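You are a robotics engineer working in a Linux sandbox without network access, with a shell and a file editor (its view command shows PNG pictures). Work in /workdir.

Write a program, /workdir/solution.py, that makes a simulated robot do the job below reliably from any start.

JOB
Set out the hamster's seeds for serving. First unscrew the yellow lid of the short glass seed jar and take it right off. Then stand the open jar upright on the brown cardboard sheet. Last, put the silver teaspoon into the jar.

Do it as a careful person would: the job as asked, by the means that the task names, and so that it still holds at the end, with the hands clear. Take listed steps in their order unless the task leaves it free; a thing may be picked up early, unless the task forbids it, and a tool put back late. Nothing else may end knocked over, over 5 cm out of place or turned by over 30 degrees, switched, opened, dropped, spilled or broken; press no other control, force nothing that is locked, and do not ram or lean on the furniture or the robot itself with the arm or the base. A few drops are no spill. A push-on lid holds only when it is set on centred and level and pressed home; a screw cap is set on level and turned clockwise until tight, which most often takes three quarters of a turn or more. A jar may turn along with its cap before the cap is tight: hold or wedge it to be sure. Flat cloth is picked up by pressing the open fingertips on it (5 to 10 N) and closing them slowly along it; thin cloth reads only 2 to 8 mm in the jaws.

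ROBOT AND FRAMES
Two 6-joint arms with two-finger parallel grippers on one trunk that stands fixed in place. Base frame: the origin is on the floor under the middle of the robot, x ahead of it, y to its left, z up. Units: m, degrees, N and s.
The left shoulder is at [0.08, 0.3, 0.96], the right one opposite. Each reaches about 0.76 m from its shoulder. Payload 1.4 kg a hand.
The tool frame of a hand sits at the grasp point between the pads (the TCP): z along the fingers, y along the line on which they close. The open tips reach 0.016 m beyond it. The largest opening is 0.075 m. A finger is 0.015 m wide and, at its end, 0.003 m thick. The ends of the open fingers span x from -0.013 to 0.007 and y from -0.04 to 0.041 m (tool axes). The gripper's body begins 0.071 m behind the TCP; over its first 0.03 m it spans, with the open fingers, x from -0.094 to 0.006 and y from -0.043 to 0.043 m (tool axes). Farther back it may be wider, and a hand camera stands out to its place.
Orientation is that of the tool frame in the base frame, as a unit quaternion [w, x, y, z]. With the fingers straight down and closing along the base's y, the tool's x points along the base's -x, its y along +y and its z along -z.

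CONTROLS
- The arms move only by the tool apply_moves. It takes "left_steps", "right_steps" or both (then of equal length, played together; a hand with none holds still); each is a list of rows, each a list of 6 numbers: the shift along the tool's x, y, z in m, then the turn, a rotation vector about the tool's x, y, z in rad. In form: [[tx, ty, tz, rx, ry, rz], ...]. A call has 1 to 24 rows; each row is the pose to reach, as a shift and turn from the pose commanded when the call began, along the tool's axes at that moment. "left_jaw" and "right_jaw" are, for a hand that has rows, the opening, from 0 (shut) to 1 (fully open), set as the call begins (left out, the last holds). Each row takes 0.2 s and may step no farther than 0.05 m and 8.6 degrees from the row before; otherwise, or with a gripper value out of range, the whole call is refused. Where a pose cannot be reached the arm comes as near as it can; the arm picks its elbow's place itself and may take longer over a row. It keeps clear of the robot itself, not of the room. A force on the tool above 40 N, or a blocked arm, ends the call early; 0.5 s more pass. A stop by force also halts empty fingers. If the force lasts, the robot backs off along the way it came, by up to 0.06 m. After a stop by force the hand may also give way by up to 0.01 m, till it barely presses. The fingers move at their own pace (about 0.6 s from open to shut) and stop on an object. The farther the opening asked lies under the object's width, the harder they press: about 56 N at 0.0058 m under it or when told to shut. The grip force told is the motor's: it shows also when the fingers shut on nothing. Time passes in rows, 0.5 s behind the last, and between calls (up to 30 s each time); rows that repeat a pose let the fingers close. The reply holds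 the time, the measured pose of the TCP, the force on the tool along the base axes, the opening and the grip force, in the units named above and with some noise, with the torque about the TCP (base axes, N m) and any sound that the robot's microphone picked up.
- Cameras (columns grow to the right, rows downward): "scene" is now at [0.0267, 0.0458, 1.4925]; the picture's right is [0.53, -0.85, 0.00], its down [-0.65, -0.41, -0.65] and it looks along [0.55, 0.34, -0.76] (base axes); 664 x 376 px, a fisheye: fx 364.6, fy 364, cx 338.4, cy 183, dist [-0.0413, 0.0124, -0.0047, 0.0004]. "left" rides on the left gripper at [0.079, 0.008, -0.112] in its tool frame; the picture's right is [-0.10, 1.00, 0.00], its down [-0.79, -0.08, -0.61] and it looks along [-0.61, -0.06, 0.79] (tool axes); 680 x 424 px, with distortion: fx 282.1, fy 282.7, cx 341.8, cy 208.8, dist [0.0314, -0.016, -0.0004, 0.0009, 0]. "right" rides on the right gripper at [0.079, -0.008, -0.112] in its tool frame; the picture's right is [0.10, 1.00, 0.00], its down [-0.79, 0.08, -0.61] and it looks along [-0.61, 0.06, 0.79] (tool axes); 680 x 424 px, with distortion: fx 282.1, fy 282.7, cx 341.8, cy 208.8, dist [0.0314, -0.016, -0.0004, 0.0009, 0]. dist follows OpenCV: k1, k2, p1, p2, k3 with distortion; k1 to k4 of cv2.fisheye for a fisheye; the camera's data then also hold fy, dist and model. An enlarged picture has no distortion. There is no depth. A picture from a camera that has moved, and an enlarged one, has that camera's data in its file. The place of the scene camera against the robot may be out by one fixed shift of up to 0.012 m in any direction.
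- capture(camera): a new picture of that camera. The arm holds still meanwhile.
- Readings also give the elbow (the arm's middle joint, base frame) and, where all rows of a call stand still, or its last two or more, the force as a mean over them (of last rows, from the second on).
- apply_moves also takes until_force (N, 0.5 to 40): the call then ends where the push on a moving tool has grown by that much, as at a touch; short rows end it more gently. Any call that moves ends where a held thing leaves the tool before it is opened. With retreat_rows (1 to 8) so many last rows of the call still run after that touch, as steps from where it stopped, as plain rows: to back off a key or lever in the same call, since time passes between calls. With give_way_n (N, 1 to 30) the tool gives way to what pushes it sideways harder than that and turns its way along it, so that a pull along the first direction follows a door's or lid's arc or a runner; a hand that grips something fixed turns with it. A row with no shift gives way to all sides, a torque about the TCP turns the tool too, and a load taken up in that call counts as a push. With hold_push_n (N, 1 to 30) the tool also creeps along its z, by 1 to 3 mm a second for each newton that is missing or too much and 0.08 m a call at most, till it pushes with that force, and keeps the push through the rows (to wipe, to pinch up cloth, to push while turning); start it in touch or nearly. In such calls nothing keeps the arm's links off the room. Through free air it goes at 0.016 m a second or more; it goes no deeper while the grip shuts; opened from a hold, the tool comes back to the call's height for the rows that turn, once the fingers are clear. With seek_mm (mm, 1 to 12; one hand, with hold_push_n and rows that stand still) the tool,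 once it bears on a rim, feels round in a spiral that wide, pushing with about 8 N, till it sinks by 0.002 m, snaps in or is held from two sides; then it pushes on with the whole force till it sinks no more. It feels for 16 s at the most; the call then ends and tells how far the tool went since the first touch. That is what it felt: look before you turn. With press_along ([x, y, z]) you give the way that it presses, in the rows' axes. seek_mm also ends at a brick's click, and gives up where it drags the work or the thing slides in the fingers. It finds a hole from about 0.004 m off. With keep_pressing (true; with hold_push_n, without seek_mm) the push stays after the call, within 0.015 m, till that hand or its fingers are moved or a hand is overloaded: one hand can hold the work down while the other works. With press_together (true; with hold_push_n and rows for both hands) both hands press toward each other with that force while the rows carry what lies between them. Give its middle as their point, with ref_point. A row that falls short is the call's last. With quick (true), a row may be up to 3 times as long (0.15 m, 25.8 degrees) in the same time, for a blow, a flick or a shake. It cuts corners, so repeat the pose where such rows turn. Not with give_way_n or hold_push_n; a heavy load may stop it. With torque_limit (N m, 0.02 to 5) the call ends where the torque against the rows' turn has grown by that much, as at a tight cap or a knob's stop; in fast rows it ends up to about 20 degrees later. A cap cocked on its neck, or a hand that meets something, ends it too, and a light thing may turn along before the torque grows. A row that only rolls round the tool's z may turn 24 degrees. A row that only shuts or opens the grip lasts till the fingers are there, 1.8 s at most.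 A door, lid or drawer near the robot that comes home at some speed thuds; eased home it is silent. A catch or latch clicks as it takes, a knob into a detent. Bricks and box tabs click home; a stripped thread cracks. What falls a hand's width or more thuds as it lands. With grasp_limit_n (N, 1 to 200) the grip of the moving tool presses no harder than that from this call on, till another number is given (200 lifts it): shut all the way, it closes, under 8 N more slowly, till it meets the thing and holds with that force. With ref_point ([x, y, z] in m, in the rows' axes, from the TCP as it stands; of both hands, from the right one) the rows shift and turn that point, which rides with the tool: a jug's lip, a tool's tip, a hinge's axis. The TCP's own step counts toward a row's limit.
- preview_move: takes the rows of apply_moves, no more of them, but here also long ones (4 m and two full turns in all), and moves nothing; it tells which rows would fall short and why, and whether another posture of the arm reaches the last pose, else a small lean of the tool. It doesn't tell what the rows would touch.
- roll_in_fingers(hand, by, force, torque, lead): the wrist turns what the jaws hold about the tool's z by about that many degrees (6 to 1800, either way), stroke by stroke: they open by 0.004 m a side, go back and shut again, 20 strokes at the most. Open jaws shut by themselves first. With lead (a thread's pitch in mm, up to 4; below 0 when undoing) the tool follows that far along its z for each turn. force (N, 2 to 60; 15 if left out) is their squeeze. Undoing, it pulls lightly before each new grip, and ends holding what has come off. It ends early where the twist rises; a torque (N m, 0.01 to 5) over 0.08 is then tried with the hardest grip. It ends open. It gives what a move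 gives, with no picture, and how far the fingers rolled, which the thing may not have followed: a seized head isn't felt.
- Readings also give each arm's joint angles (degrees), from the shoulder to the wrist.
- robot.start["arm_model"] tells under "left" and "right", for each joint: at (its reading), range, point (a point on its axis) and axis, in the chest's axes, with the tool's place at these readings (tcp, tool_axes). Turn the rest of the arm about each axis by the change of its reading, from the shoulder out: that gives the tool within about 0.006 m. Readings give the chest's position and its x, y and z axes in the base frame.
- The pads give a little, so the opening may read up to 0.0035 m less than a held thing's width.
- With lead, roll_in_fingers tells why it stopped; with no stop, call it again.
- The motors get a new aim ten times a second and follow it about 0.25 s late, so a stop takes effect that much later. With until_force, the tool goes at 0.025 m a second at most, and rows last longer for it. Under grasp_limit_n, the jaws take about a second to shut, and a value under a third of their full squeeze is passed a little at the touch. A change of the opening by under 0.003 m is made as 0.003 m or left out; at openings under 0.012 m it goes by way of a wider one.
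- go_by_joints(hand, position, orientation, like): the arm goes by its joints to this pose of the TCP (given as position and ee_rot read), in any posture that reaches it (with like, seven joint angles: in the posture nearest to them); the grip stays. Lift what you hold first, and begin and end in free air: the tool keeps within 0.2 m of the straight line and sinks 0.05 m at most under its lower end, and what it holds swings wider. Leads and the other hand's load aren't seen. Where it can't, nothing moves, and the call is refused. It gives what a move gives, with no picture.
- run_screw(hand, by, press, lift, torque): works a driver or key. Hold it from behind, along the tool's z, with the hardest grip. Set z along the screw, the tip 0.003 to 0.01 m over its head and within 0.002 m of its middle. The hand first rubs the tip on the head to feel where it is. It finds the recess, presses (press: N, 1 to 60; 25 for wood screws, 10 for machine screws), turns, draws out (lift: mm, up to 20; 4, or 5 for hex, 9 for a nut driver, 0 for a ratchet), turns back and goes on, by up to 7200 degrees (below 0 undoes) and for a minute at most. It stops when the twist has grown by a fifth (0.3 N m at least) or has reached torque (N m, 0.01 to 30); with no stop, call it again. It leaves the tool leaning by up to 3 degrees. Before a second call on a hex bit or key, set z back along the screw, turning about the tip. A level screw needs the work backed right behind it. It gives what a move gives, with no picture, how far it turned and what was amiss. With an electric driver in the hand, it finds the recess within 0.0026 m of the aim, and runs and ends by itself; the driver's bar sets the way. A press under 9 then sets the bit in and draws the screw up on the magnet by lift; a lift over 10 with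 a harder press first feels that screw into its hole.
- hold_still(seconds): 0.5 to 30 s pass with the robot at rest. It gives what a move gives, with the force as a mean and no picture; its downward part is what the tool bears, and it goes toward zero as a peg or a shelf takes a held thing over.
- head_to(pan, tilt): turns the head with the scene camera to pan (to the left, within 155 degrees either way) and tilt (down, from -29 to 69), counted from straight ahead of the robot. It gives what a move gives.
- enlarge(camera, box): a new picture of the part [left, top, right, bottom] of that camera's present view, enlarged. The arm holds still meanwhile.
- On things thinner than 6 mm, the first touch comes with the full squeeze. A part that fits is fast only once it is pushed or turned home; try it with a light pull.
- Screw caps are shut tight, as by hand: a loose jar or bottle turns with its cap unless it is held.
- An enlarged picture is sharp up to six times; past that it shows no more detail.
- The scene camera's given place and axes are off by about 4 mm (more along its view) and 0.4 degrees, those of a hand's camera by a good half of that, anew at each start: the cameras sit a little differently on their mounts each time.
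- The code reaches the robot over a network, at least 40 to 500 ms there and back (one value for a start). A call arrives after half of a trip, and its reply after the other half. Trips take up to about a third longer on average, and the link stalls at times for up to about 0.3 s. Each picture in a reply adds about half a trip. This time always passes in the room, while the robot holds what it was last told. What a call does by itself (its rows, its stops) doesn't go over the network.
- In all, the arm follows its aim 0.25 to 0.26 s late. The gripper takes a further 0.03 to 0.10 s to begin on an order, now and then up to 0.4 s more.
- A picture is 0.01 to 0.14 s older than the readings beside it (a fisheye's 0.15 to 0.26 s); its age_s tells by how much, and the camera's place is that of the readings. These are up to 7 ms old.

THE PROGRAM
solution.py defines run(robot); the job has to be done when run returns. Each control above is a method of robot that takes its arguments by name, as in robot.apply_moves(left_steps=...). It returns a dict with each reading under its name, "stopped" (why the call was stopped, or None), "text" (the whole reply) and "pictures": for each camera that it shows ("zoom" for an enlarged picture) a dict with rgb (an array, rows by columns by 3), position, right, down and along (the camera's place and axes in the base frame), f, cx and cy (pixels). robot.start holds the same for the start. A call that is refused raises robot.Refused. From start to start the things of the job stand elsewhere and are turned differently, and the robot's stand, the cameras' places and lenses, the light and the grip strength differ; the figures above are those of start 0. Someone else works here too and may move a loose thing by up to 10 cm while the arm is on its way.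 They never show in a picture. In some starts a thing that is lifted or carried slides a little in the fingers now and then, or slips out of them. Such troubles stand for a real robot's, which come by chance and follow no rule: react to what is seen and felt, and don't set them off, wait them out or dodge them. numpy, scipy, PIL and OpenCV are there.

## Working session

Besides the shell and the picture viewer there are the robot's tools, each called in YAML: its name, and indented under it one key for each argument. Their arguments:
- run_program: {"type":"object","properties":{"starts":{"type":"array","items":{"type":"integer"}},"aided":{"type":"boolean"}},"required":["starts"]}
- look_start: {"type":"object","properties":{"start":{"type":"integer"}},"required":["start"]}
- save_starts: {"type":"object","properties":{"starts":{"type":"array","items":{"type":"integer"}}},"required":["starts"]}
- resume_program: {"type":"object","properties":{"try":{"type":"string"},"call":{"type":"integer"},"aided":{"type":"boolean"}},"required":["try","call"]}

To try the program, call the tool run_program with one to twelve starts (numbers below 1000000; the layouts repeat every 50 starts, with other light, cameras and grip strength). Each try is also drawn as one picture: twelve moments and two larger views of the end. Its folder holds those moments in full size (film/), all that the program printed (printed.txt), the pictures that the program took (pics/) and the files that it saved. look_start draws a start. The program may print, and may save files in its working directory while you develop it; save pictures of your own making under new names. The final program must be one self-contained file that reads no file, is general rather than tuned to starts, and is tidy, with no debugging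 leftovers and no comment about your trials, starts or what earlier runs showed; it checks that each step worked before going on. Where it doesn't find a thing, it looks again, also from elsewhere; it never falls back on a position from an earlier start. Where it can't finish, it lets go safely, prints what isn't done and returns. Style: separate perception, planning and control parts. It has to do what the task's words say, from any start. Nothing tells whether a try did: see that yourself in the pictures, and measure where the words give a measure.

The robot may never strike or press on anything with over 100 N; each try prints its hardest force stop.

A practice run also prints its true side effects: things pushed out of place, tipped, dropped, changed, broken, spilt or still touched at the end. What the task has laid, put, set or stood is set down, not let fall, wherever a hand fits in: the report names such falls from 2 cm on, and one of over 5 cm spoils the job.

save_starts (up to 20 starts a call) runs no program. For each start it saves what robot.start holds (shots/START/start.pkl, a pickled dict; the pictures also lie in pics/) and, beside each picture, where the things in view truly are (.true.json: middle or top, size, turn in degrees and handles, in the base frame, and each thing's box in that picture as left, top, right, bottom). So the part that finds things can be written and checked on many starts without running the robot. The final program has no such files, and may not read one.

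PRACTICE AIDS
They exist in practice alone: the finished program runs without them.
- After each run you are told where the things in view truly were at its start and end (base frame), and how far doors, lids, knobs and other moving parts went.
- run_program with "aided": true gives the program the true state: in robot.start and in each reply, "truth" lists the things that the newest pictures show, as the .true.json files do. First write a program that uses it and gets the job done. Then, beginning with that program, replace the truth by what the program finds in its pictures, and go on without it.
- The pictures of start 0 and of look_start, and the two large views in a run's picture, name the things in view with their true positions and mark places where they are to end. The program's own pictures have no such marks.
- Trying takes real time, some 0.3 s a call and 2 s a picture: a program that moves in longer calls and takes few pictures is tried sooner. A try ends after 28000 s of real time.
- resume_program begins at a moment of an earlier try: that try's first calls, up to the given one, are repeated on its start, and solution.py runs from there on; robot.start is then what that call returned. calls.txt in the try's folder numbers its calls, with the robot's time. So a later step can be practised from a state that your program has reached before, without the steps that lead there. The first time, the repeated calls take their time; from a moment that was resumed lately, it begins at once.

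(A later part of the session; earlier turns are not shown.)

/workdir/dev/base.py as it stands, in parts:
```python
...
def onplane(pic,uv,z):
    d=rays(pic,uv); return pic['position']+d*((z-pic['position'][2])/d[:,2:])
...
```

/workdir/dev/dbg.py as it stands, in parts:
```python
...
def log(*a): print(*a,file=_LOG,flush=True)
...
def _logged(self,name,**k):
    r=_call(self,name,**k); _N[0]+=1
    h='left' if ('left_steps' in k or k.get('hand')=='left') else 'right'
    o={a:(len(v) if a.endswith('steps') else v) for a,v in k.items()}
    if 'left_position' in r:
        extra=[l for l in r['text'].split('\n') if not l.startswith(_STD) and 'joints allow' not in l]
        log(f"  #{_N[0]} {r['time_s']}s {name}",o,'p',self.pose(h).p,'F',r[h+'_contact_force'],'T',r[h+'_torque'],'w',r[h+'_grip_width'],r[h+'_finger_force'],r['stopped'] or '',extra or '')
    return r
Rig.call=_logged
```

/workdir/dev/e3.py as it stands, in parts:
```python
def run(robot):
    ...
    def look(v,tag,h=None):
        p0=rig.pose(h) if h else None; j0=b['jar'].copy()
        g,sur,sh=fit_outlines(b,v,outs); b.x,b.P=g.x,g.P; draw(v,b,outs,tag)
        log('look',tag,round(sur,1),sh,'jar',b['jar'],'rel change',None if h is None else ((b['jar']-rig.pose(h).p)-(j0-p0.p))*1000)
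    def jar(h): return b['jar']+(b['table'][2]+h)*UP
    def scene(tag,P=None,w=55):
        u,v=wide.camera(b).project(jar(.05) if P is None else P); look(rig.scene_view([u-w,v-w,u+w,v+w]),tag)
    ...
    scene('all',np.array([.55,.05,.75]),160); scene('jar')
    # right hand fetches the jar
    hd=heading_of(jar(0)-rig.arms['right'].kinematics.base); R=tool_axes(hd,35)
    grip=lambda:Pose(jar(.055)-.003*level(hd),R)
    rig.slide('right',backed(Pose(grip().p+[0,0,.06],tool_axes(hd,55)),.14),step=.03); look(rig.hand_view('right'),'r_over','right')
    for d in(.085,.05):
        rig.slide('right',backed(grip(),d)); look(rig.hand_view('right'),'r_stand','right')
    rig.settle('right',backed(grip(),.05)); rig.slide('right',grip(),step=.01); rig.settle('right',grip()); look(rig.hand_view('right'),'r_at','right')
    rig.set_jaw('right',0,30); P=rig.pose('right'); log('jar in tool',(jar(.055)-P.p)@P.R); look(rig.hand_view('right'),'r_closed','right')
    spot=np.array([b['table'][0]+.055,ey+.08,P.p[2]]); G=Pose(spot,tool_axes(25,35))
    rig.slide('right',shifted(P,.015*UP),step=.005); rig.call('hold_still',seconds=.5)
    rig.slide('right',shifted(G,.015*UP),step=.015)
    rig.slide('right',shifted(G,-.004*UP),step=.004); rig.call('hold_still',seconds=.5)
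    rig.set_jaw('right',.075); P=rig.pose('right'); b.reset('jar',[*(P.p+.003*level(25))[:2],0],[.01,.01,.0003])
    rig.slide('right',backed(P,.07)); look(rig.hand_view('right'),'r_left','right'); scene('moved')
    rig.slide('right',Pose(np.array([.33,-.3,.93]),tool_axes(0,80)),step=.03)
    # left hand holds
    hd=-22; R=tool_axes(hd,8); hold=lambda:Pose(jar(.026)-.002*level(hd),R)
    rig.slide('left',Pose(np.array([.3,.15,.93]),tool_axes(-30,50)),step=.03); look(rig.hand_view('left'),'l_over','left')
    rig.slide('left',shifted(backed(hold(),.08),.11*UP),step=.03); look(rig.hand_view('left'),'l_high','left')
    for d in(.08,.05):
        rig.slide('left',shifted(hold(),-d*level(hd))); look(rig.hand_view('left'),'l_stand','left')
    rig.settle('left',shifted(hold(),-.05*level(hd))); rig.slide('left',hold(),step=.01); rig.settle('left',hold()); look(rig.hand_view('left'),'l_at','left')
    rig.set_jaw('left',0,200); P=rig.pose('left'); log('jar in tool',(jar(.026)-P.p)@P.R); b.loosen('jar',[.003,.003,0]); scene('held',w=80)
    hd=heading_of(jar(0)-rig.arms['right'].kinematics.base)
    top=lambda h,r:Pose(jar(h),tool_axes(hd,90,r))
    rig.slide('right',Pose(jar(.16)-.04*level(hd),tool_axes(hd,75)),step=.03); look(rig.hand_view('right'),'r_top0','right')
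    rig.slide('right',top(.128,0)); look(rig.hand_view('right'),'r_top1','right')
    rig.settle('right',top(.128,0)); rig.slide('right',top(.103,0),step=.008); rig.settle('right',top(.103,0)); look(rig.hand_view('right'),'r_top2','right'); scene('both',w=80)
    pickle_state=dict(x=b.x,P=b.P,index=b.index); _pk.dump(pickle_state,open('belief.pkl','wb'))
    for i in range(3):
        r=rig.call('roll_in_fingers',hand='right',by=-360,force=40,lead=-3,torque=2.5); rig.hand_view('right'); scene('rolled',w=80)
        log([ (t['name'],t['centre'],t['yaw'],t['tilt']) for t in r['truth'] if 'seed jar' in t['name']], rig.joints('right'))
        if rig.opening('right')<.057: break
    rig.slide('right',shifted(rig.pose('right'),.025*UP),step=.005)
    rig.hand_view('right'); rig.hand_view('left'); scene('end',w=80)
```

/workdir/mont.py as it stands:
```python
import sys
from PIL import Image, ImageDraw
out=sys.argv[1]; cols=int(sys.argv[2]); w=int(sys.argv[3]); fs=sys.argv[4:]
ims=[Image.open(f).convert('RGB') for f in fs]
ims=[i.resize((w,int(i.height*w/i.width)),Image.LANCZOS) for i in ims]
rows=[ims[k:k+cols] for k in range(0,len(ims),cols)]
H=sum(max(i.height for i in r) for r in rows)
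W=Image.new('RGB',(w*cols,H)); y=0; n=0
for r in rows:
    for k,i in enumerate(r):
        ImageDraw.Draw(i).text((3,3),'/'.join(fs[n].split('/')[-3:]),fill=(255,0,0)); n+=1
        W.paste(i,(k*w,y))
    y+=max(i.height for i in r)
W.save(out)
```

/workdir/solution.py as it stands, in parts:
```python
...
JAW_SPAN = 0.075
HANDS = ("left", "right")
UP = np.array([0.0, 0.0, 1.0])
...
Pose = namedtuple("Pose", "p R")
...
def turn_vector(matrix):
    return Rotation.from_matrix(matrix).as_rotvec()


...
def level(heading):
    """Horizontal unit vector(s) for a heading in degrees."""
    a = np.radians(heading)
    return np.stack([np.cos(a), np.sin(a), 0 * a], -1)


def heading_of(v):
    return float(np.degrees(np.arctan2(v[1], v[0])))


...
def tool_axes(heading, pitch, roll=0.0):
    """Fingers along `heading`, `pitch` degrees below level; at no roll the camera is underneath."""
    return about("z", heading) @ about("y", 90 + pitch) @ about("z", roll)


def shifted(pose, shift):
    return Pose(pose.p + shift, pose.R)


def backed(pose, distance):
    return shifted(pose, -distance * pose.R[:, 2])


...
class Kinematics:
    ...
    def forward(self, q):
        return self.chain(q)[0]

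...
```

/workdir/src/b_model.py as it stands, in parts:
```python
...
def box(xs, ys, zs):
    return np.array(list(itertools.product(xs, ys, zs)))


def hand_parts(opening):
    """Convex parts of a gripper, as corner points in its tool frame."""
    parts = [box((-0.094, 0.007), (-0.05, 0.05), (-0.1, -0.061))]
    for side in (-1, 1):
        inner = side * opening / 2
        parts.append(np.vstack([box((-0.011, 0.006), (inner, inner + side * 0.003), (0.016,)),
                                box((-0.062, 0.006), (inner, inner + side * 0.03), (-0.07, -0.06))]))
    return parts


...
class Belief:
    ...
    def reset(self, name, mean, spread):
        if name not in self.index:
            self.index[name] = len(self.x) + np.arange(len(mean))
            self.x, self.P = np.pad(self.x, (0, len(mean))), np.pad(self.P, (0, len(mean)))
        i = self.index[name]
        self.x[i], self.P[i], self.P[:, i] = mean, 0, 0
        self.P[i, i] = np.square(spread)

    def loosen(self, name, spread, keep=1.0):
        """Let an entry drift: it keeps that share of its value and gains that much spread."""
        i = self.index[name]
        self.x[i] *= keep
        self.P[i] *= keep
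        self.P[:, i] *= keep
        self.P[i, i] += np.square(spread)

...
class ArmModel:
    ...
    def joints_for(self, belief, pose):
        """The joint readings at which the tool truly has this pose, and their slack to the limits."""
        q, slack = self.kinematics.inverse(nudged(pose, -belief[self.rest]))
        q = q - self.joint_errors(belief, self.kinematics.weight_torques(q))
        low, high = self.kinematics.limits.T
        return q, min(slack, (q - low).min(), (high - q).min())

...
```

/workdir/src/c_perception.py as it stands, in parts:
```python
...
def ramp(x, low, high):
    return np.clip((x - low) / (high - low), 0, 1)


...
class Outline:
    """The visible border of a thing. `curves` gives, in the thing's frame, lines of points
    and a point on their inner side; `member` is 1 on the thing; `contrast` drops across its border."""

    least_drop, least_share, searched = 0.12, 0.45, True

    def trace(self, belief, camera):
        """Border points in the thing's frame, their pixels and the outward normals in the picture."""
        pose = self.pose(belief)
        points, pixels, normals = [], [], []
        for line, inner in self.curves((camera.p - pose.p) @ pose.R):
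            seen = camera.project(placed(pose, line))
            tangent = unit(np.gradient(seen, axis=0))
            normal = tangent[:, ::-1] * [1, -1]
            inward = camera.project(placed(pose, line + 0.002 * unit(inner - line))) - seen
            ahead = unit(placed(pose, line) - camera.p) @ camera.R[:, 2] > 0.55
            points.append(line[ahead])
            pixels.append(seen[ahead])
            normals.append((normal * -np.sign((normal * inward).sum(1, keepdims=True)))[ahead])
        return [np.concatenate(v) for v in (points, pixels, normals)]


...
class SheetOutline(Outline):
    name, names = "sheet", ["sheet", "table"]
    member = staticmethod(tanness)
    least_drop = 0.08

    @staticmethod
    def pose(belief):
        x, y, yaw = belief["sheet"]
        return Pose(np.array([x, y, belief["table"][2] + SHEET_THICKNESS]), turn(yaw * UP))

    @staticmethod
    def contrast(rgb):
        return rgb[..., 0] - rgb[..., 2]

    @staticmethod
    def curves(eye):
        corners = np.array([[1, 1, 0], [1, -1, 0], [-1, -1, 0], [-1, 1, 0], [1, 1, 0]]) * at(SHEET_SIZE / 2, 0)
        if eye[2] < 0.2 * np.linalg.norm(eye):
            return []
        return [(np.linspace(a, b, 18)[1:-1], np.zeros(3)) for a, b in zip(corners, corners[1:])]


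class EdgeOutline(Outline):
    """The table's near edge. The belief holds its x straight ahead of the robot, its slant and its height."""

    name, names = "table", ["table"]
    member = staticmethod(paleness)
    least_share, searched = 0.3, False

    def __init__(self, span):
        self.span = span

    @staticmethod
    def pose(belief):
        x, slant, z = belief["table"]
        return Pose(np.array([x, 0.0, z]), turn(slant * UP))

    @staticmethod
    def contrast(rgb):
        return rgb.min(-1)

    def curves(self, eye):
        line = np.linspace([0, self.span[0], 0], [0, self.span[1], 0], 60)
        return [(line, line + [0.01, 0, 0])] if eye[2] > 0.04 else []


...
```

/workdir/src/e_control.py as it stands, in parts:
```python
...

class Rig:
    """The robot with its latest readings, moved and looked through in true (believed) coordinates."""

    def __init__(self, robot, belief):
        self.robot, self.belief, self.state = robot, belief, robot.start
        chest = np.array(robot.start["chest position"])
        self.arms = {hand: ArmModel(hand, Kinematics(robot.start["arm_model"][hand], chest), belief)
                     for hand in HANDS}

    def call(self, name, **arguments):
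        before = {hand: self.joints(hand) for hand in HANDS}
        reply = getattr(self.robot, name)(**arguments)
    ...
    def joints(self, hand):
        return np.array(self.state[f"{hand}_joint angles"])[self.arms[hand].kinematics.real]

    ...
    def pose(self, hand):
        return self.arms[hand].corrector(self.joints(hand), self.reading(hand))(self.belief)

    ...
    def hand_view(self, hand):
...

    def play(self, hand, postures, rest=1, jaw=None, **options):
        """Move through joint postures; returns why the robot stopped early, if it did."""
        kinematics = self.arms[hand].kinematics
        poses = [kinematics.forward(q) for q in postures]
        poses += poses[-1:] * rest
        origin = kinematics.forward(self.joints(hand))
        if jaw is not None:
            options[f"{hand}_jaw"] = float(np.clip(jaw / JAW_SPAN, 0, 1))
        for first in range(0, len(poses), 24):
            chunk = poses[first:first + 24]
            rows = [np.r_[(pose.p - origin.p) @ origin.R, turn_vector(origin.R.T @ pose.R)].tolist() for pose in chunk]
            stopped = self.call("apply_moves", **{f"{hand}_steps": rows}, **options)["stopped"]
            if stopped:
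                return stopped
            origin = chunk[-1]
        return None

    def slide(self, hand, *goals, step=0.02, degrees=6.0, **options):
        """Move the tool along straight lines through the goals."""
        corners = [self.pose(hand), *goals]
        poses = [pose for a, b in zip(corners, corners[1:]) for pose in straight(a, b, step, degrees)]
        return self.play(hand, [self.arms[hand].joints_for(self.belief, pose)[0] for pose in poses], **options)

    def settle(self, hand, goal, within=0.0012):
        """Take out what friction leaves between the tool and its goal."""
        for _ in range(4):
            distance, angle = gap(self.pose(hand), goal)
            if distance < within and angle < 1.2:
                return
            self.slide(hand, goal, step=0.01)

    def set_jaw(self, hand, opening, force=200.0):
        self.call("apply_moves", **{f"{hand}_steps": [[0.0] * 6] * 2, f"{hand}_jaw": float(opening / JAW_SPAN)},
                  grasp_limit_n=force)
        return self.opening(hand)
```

```bash
cd /workdir/runs/006_start12; sed -e 's/np.float64//g' -e "s/'right_steps'/R/; s/'left_steps'/L/; s/apply_moves//" log.txt | cut -c1-420; ls *.jpg | tr '\n' ' '
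```

```text
  #1 1.8s  {L: 6} p [0.3028 0.4002 0.9287] F [5.0, 0.8, 0.5] T [0.02, 0.01, 0.04] w 0.0749 0.1  
  #2 3.2s head_to {'pan': 5, 'tilt': 57} p [ 0.3943 -0.2992  0.8795] F [-0.1, -0.7, -0.5] T [-0.02, 0.02, 0.02] w 0.0749 0.0  
look wide 1.0 {'jar': (0.95), 'sheet': (1.0), 'table': (1.0)} jar [ 0.5676 -0.053  -0.    ] rel change None
look all 2.8 {'jar': (0.85), 'sheet': (1.0), 'table': (1.0)} jar [ 0.5656 -0.0533 -0.    ] rel change None
look jar 1.9 {'jar': (0.6666666666666666), 'sheet': None, 'table': None} jar [ 0.564  -0.0535  0.    ] rel change None
  #6 6.3s  {R: 10} p [ 0.487  -0.0941  0.9813] F [-1.3, -0.9, 0.8] T [-0.06, 0.09, -0.07] w 0.0749 0.0  
look r_over 2.9 {'jar': (0.75), 'sheet': (1.0), 'table': None} jar [ 0.5692 -0.0485  0.    ] rel change [ 5.2418  2.6405 -9.3404]
  #8 8.8s  {R: 9} p [ 0.5098 -0.0763  0.8568] F [-0.7, 0.3, 1.6] T [0.03, 0.06, 0.03] w 0.0749 0.0  
look r_stand 1.8 {'jar': (0.8), 'sheet': (1.0), 'table': None} jar [ 0.5706 -0.0461  0.    ] rel change [ 0.575   2.8334 -0.8441]
  #10 10.2s  {R: 3} p [ 0.5271 -0.0674  0.828 ] F [-4.0, -1.7, 1.5] T [0.02, 0.05, 0.04] w 0.0749 0.2  
look r_stand 0.5 {'jar': (0.8392857142857143), 'sheet': None, 'table': None} jar [ 0.571  -0.0459  0.    ] rel change [ 0.586  -0.0873 -0.0768]
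  #12 11.3s  {R: 2} p [ 0.5322 -0.0647  0.8325] F [-2.5, -2.8, 0.5] T [0.02, -0.06, 0.1] w 0.0749 0.2  
  #13 13.1s  {R: 6} p [ 0.5695 -0.0463  0.8053] F [-5.7, -4.2, 2.3] T [0.0, -0.05, 0.02] w 0.0749 0.0  
  #14 14.0s  {R: 2} p [ 0.57   -0.047   0.8051] F [-2.1, -0.4, 1.2] T [0.01, -0.06, -0.01] w 0.0749 0.0  
  #15 15.0s  {R: 2} p [ 0.5694 -0.0469  0.8045] F [-0.1, 0.8, 2.2] T [-0.03, -0.03, 0.02] w 0.0749 0.0  
  #16 16.0s  {R: 2} p [ 0.5681 -0.0468  0.8033] F [-1.1, -0.9, 0.9] T [-0.02, -0.04, -0.04] w 0.0749 0.0  
look r_at 0.0 {'jar': (0.027777777777777776), 'sheet': None, 'table': None} jar [ 0.571  -0.0459  0.    ] rel change [0. 0. 0.]
  #18 17.7s  {R: 2, 'right_jaw': 0.0, 'grasp_limit_n': 30} p [ 0.5678 -0.0461  0.8032] F [-0.2, 0.4, 1.4] T [-0.04, 0.08, 0.01] w 0.0655 27.1  
jar in tool [-0.002  -0.0013  0.0023]
look r_closed 0.0 {'jar': (0.0), 'sheet': None, 'table': None} jar [ 0.571  -0.0459  0.    ] rel change [0. 0. 0.]
  #20 19.3s  {R: 5} p [ 0.5658 -0.047   0.8041] F [1.6, 1.3, -2.6] T [0.08, -0.14, 0.03] w 0.0655 28.4  
  #21 20.4s hold_still {'seconds': 0.5} p [ 0.5657 -0.047   0.8041] F [3.3, 1.6, -2.2] T [0.07, -0.15, -0.02] w 0.0655 27.5  
  #22 23.1s  {R: 11} p [ 0.4118 -0.0769  0.8088] F [3.1, 0.1, -5.0] T [-0.08, 0.06, 0.05] w 0.0655 28.0  
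  #23 24.7s  {R: 5} p [ 0.4233 -0.0695  0.8058] F [-0.3, -1.6, 0.6] T [-0.09, 0.13, 0.08] w 0.0655 28.0  
  #24 25.8s hold_still {'seconds': 0.5} p [ 0.4233 -0.0695  0.8058] F [-1.1, -2.5, 1.7] T [-0.05, 0.12, 0.07] w 0.0655 28.3  
  #25 26.9s  {R: 2, 'right_jaw': 1.0, 'grasp_limit_n': 200.0} p [ 0.4292 -0.0661  0.8118] F [0.3, -1.2, 0.5] T [-0.07, 0.09, 0.03] w 0.0749 0.1  
  #26 28.5s  {R: 5} p [ 0.3809 -0.0868  0.8529] F [3.3, 0.5, -2.2] T [0.02, -0.04, 0.09] w 0.0749 0.0  
look r_left 1.6 {'jar': (0.8035714285714286), 'sheet': None, 'table': (1.0)} jar [ 0.4272 -0.0711  0.0001] rel change [-5.1838 -6.5283  0.6161]
look moved 0.9 {'jar': (0.75), 'sheet': None, 'table': (1.0)} jar [ 0.4266 -0.0713  0.0001] rel change None
  #29 31.6s  {R: 11} p [ 0.3239 -0.2984  0.9309] F [-5.4, 0.4, -2.5] T [0.05, -0.07, -0.04] w 0.0749 0.0  
  #30 34.1s  {L: 10} p [0.2965 0.151  0.932 ] F [1.8, 0.6, 0.6] T [0.05, 0.0, -0.07] w 0.0749 0.0  
look l_over 2.5 {'jar': (0.7083333333333334), 'sheet': (1.0), 'table': (1.0)} jar [ 0.4299 -0.0729  0.0001] rel change [ 2.1822  1.4849 -8.8798]
  #32 36.5s  {L: 8} p [ 0.3546 -0.0421  0.8949] F [-1.1, 3.3, 3.5] T [0.06, 0.06, -0.05] w 0.0749 0.1  
look l_high 1.1 {'jar': (0.6785714285714286), 'sheet': None, 'table': None} jar [ 0.4307 -0.0738  0.0001] rel change [ 0.2737 -2.1615  2.5141]
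  #34 38.1s  {L: 7} p [ 0.3557 -0.0432  0.8259] F [-1.4, 1.8, -1.4] T [-0.15, -0.07, -0.01] w 0.0749 0.0  ["left hand out of reach, approached as far as the arm can: row 4 (row 4: the arm would meet the robot's body; short by 0.009 m and 0.0 degrees)"]
look l_stand 1.5 {'jar': (0.6964285714285714), 'sheet': None, 'table': None} jar [ 0.4311 -0.074   0.0001] rel change [ 2.0863 -0.0855 -0.6819]
  #36 39.1s  {L: 4} p [ 0.3541 -0.0432  0.8264] F [-0.6, 1.3, 2.2] T [0.02, 0.04, -0.01] w 0.0749 0.1  ["left hand out of reach, approached as far as the arm can: row 1 (row 1: the arm would meet the robot's body; short by 0.02 m and 0.0 degrees)"]
look l_stand 0.5 {'jar': (0.6785714285714286), 'sheet': None, 'table': None} jar [ 0.4313 -0.0741  0.0001] rel change [ 0.4098 -0.1888  0.1184]
  #38 40.0s  {L: 7} p [ 0.3539 -0.0432  0.8263] F [-0.9, 1.4, 1.2] T [-0.05, -0.01, -0.01] w 0.0749 0.2  ["left hand out of reach, approached as far as the arm can: row 1 (row 1: the arm would meet the robot's body; short by 0.01 m and 0.0 degrees)"]
  #39 40.8s  {L: 7} p [ 0.3539 -0.0432  0.8263] F [-1.1, 0.7, 1.5] T [-0.01, 0.01, 0.03] w 0.0749 0.0  ["left hand out of reach, approached as far as the arm can: row 1 (row 1: the arm would meet the robot's body; short by 0.01 m and 0.0 degrees)"]
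  #40 41.5s  {L: 7} p [ 0.3539 -0.0432  0.8263] F [-1.7, 1.4, 1.0] T [-0.02, -0.03, -0.02] w 0.0749 0.0  ["left hand out of reach, approached as far as the arm can: row 1 (row 1: the arm would meet the robot's body; short by 0.01 m and 0.0 degrees)"]
  #41 42.3s  {L: 7} p [ 0.354  -0.0432  0.8263] F [-1.7, 0.8, 2.9] T [-0.02, -0.05, 0.02] w 0.0749 0.1  ["left hand out of reach, approached as far as the arm can: row 1 (row 1: the arm would meet the robot's body; short by 0.01 m and 0.0 degrees)"]
  #42 43.0s  {L: 11} p [ 0.354  -0.0432  0.8263] F [-1.0, 1.3, 1.3] T [0.01, 0.0, 0.02] w 0.0749 0.1  ["left hand out of reach, approached as far as the arm can: row 1 (row 1: the arm would meet the robot's body; short by 0.01 m and 0.0 degrees)"]
  #43 43.8s  {L: 11} p [ 0.354  -0.0433  0.8263] F [-0.7, 0.9, 1.4] T [0.0, -0.01, 0.0] w 0.0749 0.1  ["left hand out of reach, approached as far as the arm can: row 1 (row 1: the arm would meet the robot's body; short by 0.009 m and 0.0 degrees)"]
  #44 44.6s  {L: 11} p [ 0.354  -0.0433  0.8263] F [-1.0, 2.0, 1.4] T [-0.01, -0.01, -0.01] w 0.0749 0.2  ["left hand out of reach, approached as far as the arm can: row 1 (row 1: the arm would meet the robot's body; short by 0.009 m and 0.0 degrees)"]
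  #45 45.4s  {L: 11} p [ 0.354  -0.0433  0.8263] F [-1.2, 1.2, 1.8] T [-0.03, 0.0, 0.02] w 0.0749 0.0  ["left hand out of reach, approached as far as the arm can: row 1 (row 1: the arm would meet the robot's body; short by 0.009 m and 0.0 degrees)"]
  #46 46.1s  {L: 11} p [ 0.3541 -0.0433  0.8263] F [-0.4, 1.4, 1.2] T [-0.02, 0.04, 0.02] w 0.0749 0.0  ["left hand out of reach, approached as far as the arm can: row 1 (row 1: the arm would meet the robot's body; short by 0.01 m and 0.0 degrees)"]
look l_at 0.3 {'jar': (0.6785714285714286), 'sheet': None, 'table': None} jar [ 0.4315 -0.0742  0.0001] rel change [ 0.2364 -0.1012  0.0499]
  #48 47.6s  {L: 2, 'left_jaw': 0.0, 'grasp_limit_n': 200} p [ 0.3539 -0.0438  0.8261] F [-1.8, 1.3, 1.3] T [0.02, 0.0, 0.02] w 0.0 40.4  
jar in tool [0.0386 0.0009 0.0894]
look held 0.2 {'jar': (0.6333333333333333), 'sheet': None, 'table': None} jar [ 0.4313 -0.0739  0.0001] rel change None
  #50 50.2s  {R: 9} p [ 0.3954 -0.0959  0.9106] F [-4.7, -3.1, -0.8] T [0.04, 0.02, -0.03] w 0.0749 0.0  
look r_top0 2.0 {'jar': (0.7666666666666667), 'sheet': (1.0), 'table': (0.7272727272727273)} jar [ 0.432  -0.0738  0.0001] rel change [2.6137 1.2143 0.8654]
  #52 51.7s  {R: 4} p [ 0.4343 -0.0735  0.8801] F [-6.4, -5.0, -1.6] T [0.05, 0.0, -0.05] w 0.0749 0.0  
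look r_top1 1.0 {'jar': (0.6666666666666666), 'sheet': (1.0), 'table': (0.8727272727272727)} jar [ 0.4324 -0.0735  0.0001] rel change [0.7999 0.5065 0.0532]
  #54 52.9s  {R: 2} p [ 0.4332 -0.074   0.8783] F [-8.2, -5.9, -1.7] T [0.01, -0.05, 0.0] w 0.0749 0.1  
  #55 54.5s  {R: 5} p [ 0.4347 -0.0736  0.8532] F [0.9, 0.1, 1.9] T [-0.05, 0.04, -0.04] w 0.0749 0.0  
  #56 55.4s  {R: 2} p [ 0.4309 -0.0748  0.8496] F [-3.2, -1.4, -0.8] T [0.03, -0.06, 0.02] w 0.0749 0.1  
  #57 56.4s  {R: 2} p [ 0.4323 -0.0737  0.8508] F [-0.8, 0.4, -0.1] T [-0.04, -0.01, 0.01] w 0.0749 0.1  
  #58 57.3s  {R: 2} p [ 0.4319 -0.0735  0.8509] F [-1.7, -1.3, 0.4] T [0.01, -0.01, 0.02] w 0.0749 0.1  
  #59 58.3s  {R: 2} p [ 0.4318 -0.0739  0.8522] F [-4.4, -2.0, -1.6] T [0.01, -0.03, 0.02] w 0.0749 0.1  
look r_top2 0.8 {'jar': (0.5423728813559322), 'sheet': (1.0), 'table': (0.8541666666666666)} jar [ 0.4324 -0.0734  0.0001] rel change [0.1861 0.1582 0.4211]
look both 0.2 {'jar': (0.5333333333333333), 'sheet': None, 'table': None} jar [ 0.4324 -0.0733  0.0001] rel change None
  #62 96.7s roll_in_fingers {'hand': 'right', 'by': -360, 'force': 40, 'lead': -3, 'torque': 2.5} p [ 0.4399 -0.0699  0.8491] F [3.7, 2.0, 0.5] T [-0.01, 0.04, -0.02] w 0.0541 38.1 the arm has no room for the strokes ['fingers rolled: -103.0', 'strokes: 5', 'stopped: the arm has no room for the strokes']
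look rolled 0.0 {'jar': None, 'sheet': None, 'table': None} jar [ 0.4324 -0.0733  0.0001] rel change None
[('seed jar', [0.445, -0.077, 0.799], 7.0, 0), ('seed jar lid', [0.445, -0.077, 0.844], 7.0, 0)] [  37.5   39.5   81.2   61.    92.2 -117.6]
  #65 98.9s  {R: 7} p [ 0.4356 -0.0718  0.8637] F [0.8, 0.4, -5.0] T [-0.05, -0.02, 0.0] w 0.0538 55.5  
look end 0.0 {'jar': None, 'sheet': None, 'table': None} jar [ 0.4324 -0.0733  0.0001] rel change None
v003_wide.jpg v004_all.jpg v005_jar.jpg v007_r_over.jpg v009_r_stand.jpg v011_r_stand.jpg v017_r_at.jpg v019_r_closed.jpg v027_r_left.jpg v028_moved.jpg v031_l_over.jpg v033_l_high.jpg v035_l_stand.jpg v037_l_stand.jpg v047_l_at.jpg v049_held.jpg v051_r_top0.jpg v053_r_top1.jpg v060_r_top2.jpg v061_both.jpg v064_rolled.jpg v068_end.jpg 
```

```bash
cd /workdir/runs/006_start12; python3 /workdir/mont.py /tmp/a.png 4 480 v009* v011* v017* v019* v033* v047* v053* v060* v005* v049* v061* film/11*; cd /workdir; cat > /tmp/t.py <<'E'
import sys,json; sys.path.insert(0,'dev')
from base import *
d=pickle.load(open(f'shots/3/start.pkl','rb')); pic=d['pictures']['scene']
for z in (.84,.852,.87):
    print(z,onplane(pic,[[114,228],[340,229],[567,233],[114,344],[45,325],[105,300]],z))
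E
python3 /tmp/t.py
```

```text
0.84 [[ 0.1573  0.4635  0.84  ]
 [ 0.1713 -0.002   0.84  ]
 [ 0.1496 -0.4716  0.84  ]
 [-0.0805  0.4378  0.84  ]
 [-0.0827  0.6517  0.84  ]
 [ 0.0059  0.4664  0.84  ]]
0.852 [[ 0.1546  0.4547  0.852 ]
 [ 0.1683 -0.002   0.852 ]
 [ 0.147  -0.4626  0.852 ]
 [-0.0787  0.4294  0.852 ]
 [-0.0808  0.6393  0.852 ]
 [ 0.006   0.4575  0.852 ]]
0.87 [[ 0.1505  0.4414  0.87  ]
 [ 0.1638 -0.0019  0.87  ]
 [ 0.1431 -0.4491  0.87  ]
 [-0.0759  0.4168  0.87  ]
 [-0.0781  0.6206  0.87  ]
 [ 0.0063  0.4441  0.87  ]]
```

View /tmp/a.png

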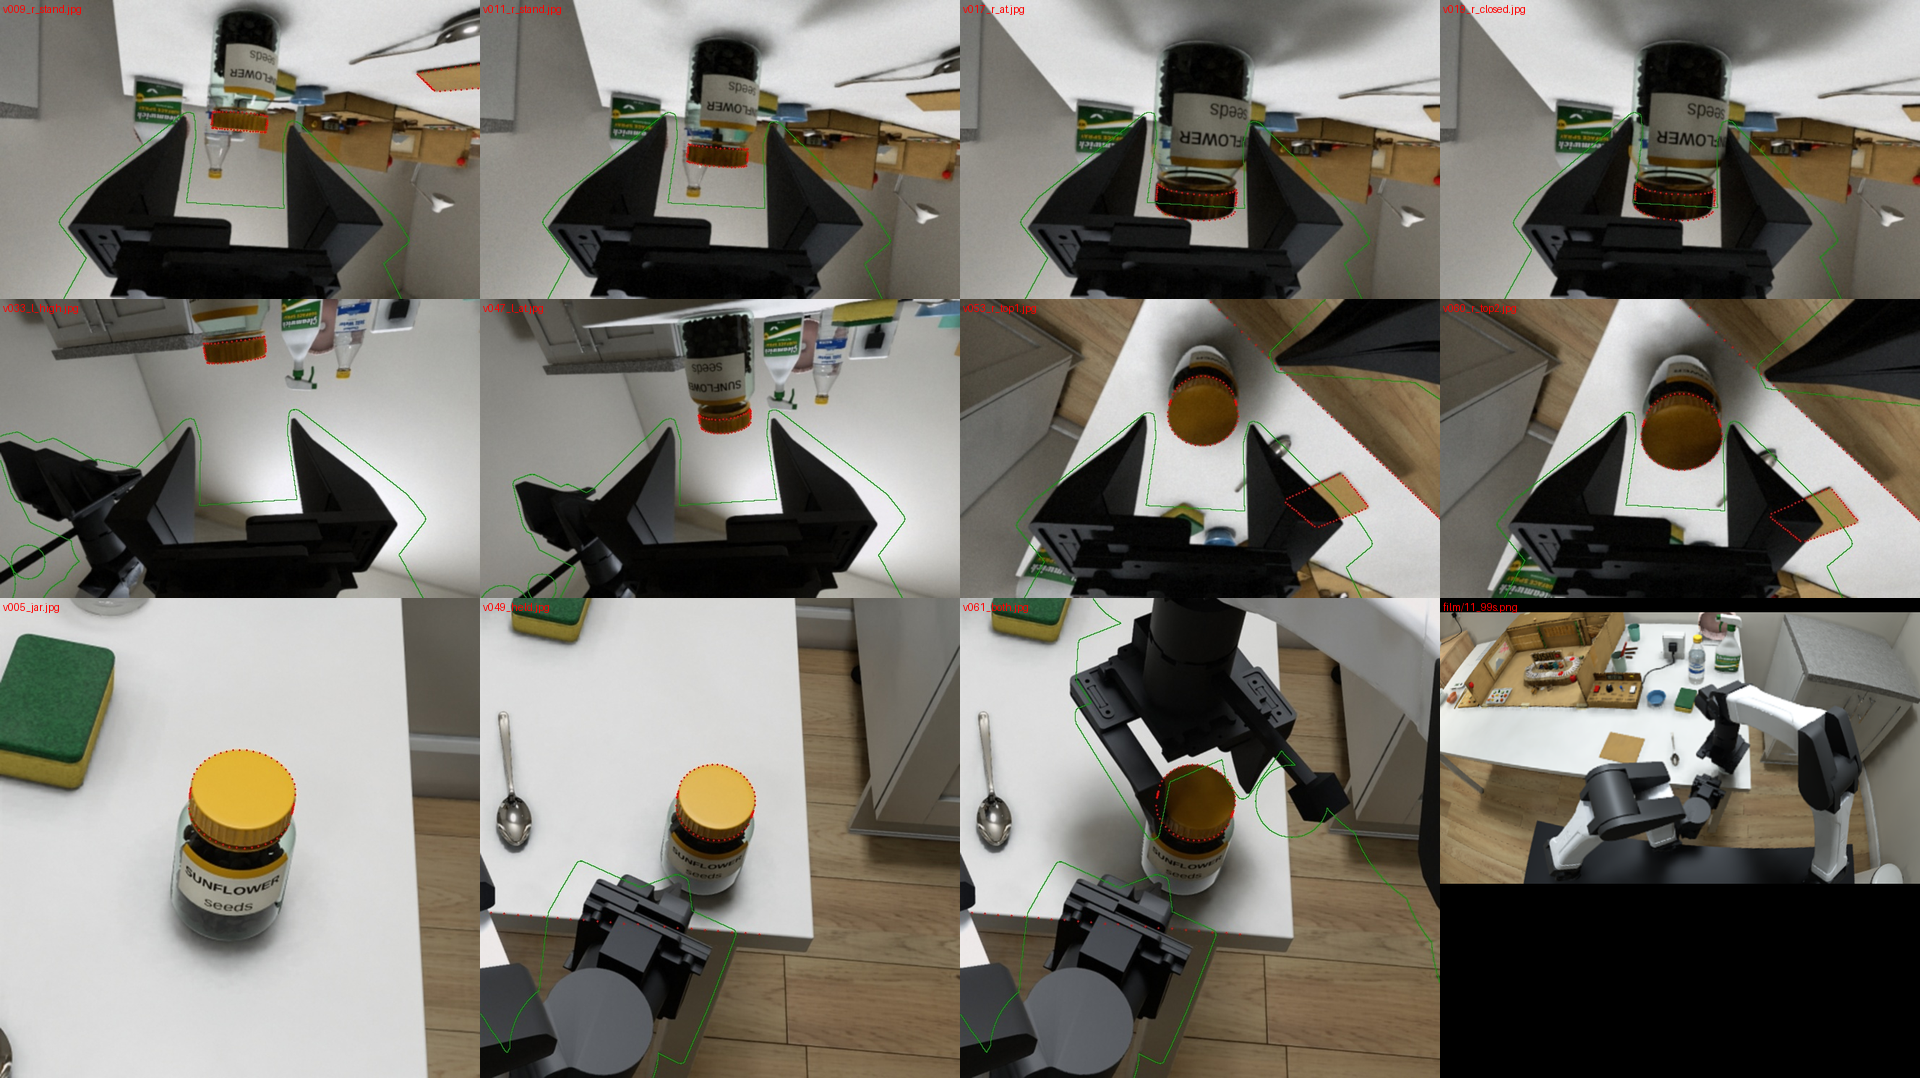

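```bash
cd /workdir; python3 - <<'E'
s=open('src/e_control.py').read()
a=s.index('    def play('); b=s.index('    def slide(')
s=s[:a]+'''    def play(self, hand, postures, rest=1, jaw=None, **options):
        """Move through joint postures, leading each joint by its friction; returns why it stopped early, if it did."""
        kinematics, start = self.arms[hand].kinematics, self.joints(hand)
        lead, aims = self.lead[hand], []
        for q, previous in zip(postures, [start, *postures]):
            lead = np.clip(lead + 5 * (q - previous), -FRICTION_BAND, FRICTION_BAND)
            aims.append(q + lead - self.lead[hand])
        poses = [kinematics.forward(q) for q in aims + aims[-1:] * rest]
        origin, stopped = kinematics.forward(start), None
        if jaw is not None:
            options[f"{hand}_jaw"] = float(np.clip(jaw / JAW_SPAN, 0, 1))
        while poses and not stopped:
            chunk, poses = poses[:24], poses[24:]
            rows = [np.r_[(pose.p - origin.p) @ origin.R, turn_vector(origin.R.T @ pose.R)].tolist() for pose in chunk]
            reply = self.call("apply_moves", **{f"{hand}_steps": rows}, **options)
            stopped, origin = reply["stopped"] or ("out of reach" in reply["text"] and "out of reach"), chunk[-1]
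        lag = 0 if stopped else self.lead[hand] + aims[-1] - self.joints(hand)
        self.lead[hand] = np.clip(lag, -FRICTION_BAND, FRICTION_BAND)
        return stopped or None

'''+s[b:]
s=s.replace('''class Rig:''','''FRICTION_BAND = np.array([0.15, 0.55, 0.5, 0.3, 0.3, 0.25])  # degrees by which a moving joint trails its aim


class Rig:''')
s=s.replace('''                     for hand in HANDS}

    def call''','''                     for hand in HANDS}
        self.lead = {hand: np.zeros(6) for hand in HANDS}

    def call''')
open('src/e_control.py','w').write(s)
s=open('src/b_model.py').read()
s=s.replace("parts = [box((-0.094, 0.007), (-0.05, 0.05), (-0.1, -0.061))]","parts = [box((-0.094, 0.004), (-0.047, 0.047), (-0.1, -0.068))]")
s=s.replace("box((-0.062, 0.006), (inner, inner + side * 0.03), (-0.07, -0.06))","box((-0.062, 0.003), (inner, inner + side * 0.029), (-0.064,))")
open('src/b_model.py','w').write(s)
s=open('src/c_perception.py').read()
s=s.replace('''ramp((red - blue) / (red + blue + 0.1), 0.42, 0.55) * ramp(green / (red + 0.01), 0.45, 0.55) \\
        * ramp(red, 0.18, 0.28)''','''ramp((red - blue) / (red + blue + 0.04), 0.42, 0.55) * ramp(green / (red + 0.01), 0.4, 0.5) \\
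        * ramp(red, 0.07, 0.14)''').replace("least_drop, least_share, searched = 0.12","least_drop, least_share, searched = 0.06")
s=s.replace("    least_share, searched = 0.3, False","    least_drop, least_share, searched = 0.12, 0.3, False").replace("    least_drop = 0.08\n","")
open('src/c_perception.py','w').write(s)
s=open('dev/dbg.py').read()
a=s.index("    if 'left_position' in r:")
s=s[:a]+'''    if 'left_position' in r:
        extra=[l[:150] for l in r['text'].split('\\n') if not l.startswith(_STD) and 'joints allow' not in l]
        tr=' '.join(f"{t['name'][-3:]}{np.round(np.array(t['centre'])*1000).astype(int)}y{t['yaw']:.0f}t{t['tilt']}" for t in r.get('truth',[]) if t['name'] in _WATCH and 'yaw' in t)
        o=' '.join(f"{a.replace('_steps','').replace('grasp_limit_n','gl')}={v if not isinstance(v,float) else round(v,2)}" for a,v in o.items())
        P=self.pose(h)
        log(f"  #{_N[0]} {r['time_s']}s {name.replace('apply_moves','')} {o} p{np.round(P.p*1000,1)} h{heading_of(np.cross(P.R[:,1],UP)):.0f} F{np.round(r[h+'_contact_force']).astype(int)} Tz{r[h+'_torque'][2]} w{r[h+'_grip_width']*1000:.1f}/{r[h+'_finger_force']:.0f}",tr,r['stopped'] or '',extra or '')
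    return r
_WATCH=['seed jar','seed jar lid']
Rig.call=_logged
'''
open('dev/dbg.py','w').write(s)
s=open('dev/e3.py').read()
a=s.index("    rig.set_jaw('right',0,30)")
s=s[:a]+'''    rig.set_jaw('right',0,30); P=rig.pose('right')
    spot=np.array([b['table'][0]+.09,ey+.06,P.p[2]]); G=Pose(spot,tool_axes(30,35))
    rig.slide('right',shifted(P,.015*UP),step=.005); rig.settle('right',shifted(P,.015*UP),.003)
    rig.slide('right',shifted(G,.015*UP),step=.015)
    rig.slide('right',shifted(G,-.002*UP),step=.004); rig.slide('right',shifted(G,-.004*UP),step=.002)
    rig.set_jaw('right',.075); P=rig.pose('right'); b.reset('jar',[*(P.p+.003*level(30))[:2],0],[.01,.01,.0003])
    rig.slide('right',backed(P,.07)); look(rig.hand_view('right'),'r_left','right'); scene('moved')
    hd=68; R=tool_axes(hd,6); hold=lambda:Pose(jar(.026)-.004*level(hd),R)
    rig.slide('right',shifted(backed(hold(),.08),.11*UP),step=.03); look(rig.hand_view('right'),'r_high','right')
    for d in(.08,.05):
        rig.slide('right',shifted(hold(),-d*level(hd))); look(rig.hand_view('right'),'r_stand','right')
    rig.settle('right',shifted(hold(),-.05*level(hd))); rig.slide('right',hold(),step=.01); rig.settle('right',hold()); look(rig.hand_view('right'),'r_at','right')
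    rig.set_jaw('right',0,200); b.loosen('jar',[.003,.003,0]); scene('held',w=80)
    top=lambda hd,h=.099:Pose(jar(h)-.003*level(hd),tool_axes(hd,30))
    rig.slide('left',Pose(jar(.17)-.2*level(-45),tool_axes(-45,55)),step=.03); look(rig.hand_view('left'),'l_over','left')
    for d in(.085,.05):
        rig.slide('left',backed(top(-70),d)); look(rig.hand_view('left'),'l_stand','left')
    rig.slide('left',top(-70),step=.01); rig.settle('left',top(-70)); look(rig.hand_view('left'),'l_at','left')
    arc=lambda a,c,h=.099:[top(x,h) for x in np.linspace(a,c,int(abs(a-c)/6)+2)[1:]]
    def prev(poses):
        o=rig.arms['left'].kinematics.forward(rig.joints('left')); P=[rig.arms['left'].kinematics.forward(rig.arms['left'].joints_for(b,p)[0]) for p in poses]
        log(robot.preview_move(left_steps=[np.r_[(p.p-o.p)@o.R,turn_vector(o.R.T@p.R)].tolist() for p in P])['text'][:400])
    prev([top(x) for x in range(-70,30,5)]); prev([top(x) for x in range(-70,-140,-5)])
    rig.slide('left',*arc(-70,-100)); scene('both',w=80)
    for i in range(12):
        rig.settle('left',top(-100),.002)
        rig.set_jaw('left',0,200)
        if i==0:
            for a in range(-100,-45,10): rig.slide('left',*arc(a,a+10)); log('      holder',rig.pose('right').p,rig.state['right_torque'])
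        else: rig.slide('left',*arc(-100,-40))
        if i%3==0: rig.hand_view('left'); scene('rolled',w=80)
        z0=rig.pose('left').p[2]; r0=rig.pose('right').p[2]; P=rig.pose('left')
        rig.slide('left',shifted(P,.015*UP),step=.005); rise=rig.pose('left').p[2]-z0; log('RISE',rise,rig.pose('right').p[2]-r0)
        if rise>.011: break
        rig.slide('left',shifted(rig.pose('left'),-.015*UP),step=.005)
        rig.set_jaw('left',.07); rig.slide('left',*arc(-40,-100))
    rig.slide('left',shifted(rig.pose('left'),.025*UP),step=.005)
    rig.hand_view('right'); rig.hand_view('left'); scene('end',w=80)
'''
s=s.replace("log('look',tag,round(sur,1),sh,'jar',b['jar'],'rel change',None if h is None else ((b['jar']-rig.pose(h).p)-(j0-p0.p))*1000)","log('look',tag,round(sur,1),[None if x is None else round(float(x),2) for x in sh.values()],'jar',b['jar'][:2],None if h is None else np.round(((b['jar']-rig.pose(h).p)-(j0-p0.p))*1000,1))")
open('dev/e3.py','w').write(s)
E
cat src/a_*.py src/b_*.py src/c_*.py src/e_*.py dev/dbg.py dev/e3.py > solution.py
```

```text
(no output)
```

run_program:
  starts: [12]
  aided: true

```text
start 12: the program ran to its end; ended at 232 s after 169 calls; force stops 0; side effects: seed jar is still touched; seed jar/cap is still touched; picture: runs/007_start12/film.png
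truly, at the start (base frame, m): seed jar middle [0.574, -0.046, 0.799], turned -92.0 degrees; cardboard offcut middle [0.482, 0.267, 0.752], turned 82.0 degrees; teaspoon middle [0.495, 0.092, 0.757], turned -169.0 degrees; seed jar lid middle [0.574, -0.046, 0.844], turned -92.0 degrees; lantern switch middle [0.712, 0.27, 0.798], turned to -11.0 degrees (shut -11.0, open 11.0); speed dial middle [0.712, 0.363, 0.802], turned to 0.0 degrees (shut -120.0, open 120.0); water dish middle [0.7, 0.18, 0.765], turned -90.0 degrees; lap reset button middle [0.764, 0.284, 0.814], slid to -0.0 (shut 0.0, open 0.002); sponge middle [0.7, 0.07, 0.766]
truly, at the end (base frame, m): seed jar middle [0.463, -0.09, 0.802], turned -34.0 degrees; cardboard offcut middle [0.482, 0.267, 0.752], turned 82.0 degrees; teaspoon middle [0.495, 0.092, 0.757], turned -169.0 degrees; seed jar lid middle [0.461, -0.099, 0.85], turned -36.0 degrees; water bottle middle [0.83, 0.04, 0.856], turned -90.0 degrees; lid middle [0.83, 0.04, 0.96], turned -90.0 degrees; spray bottle middle [0.91, -0.08, 0.885], turned -90.0 degrees
truly, parts that move: lantern switch turns from -11 (shut) to 11 (open) degrees: -11 at the start, -11 to -11 on the way, -11 at the end; speed dial turns from -120 (shut) to 120 (open) degrees: 0 at the start, 0 to 0 on the way, 0 at the end; lap reset button slides from 0 (shut) to 2 (open) mm: -0 at the start, -0 to -0 on the way, -0 at the end; belt switch turns from -11 (shut) to 11 (open) degrees: -11 at the start, -11 to -11 on the way, -11 at the end; direction lever turns from -24 (shut) to 24 (open) degrees: -24 at the start, -24 to -24 on the way, -24 at the end; spray bottle trigger turns from 0 (shut) to 20 (open) degrees: -0 at the start, -0 to -0 on the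 way, -0 at the end
```

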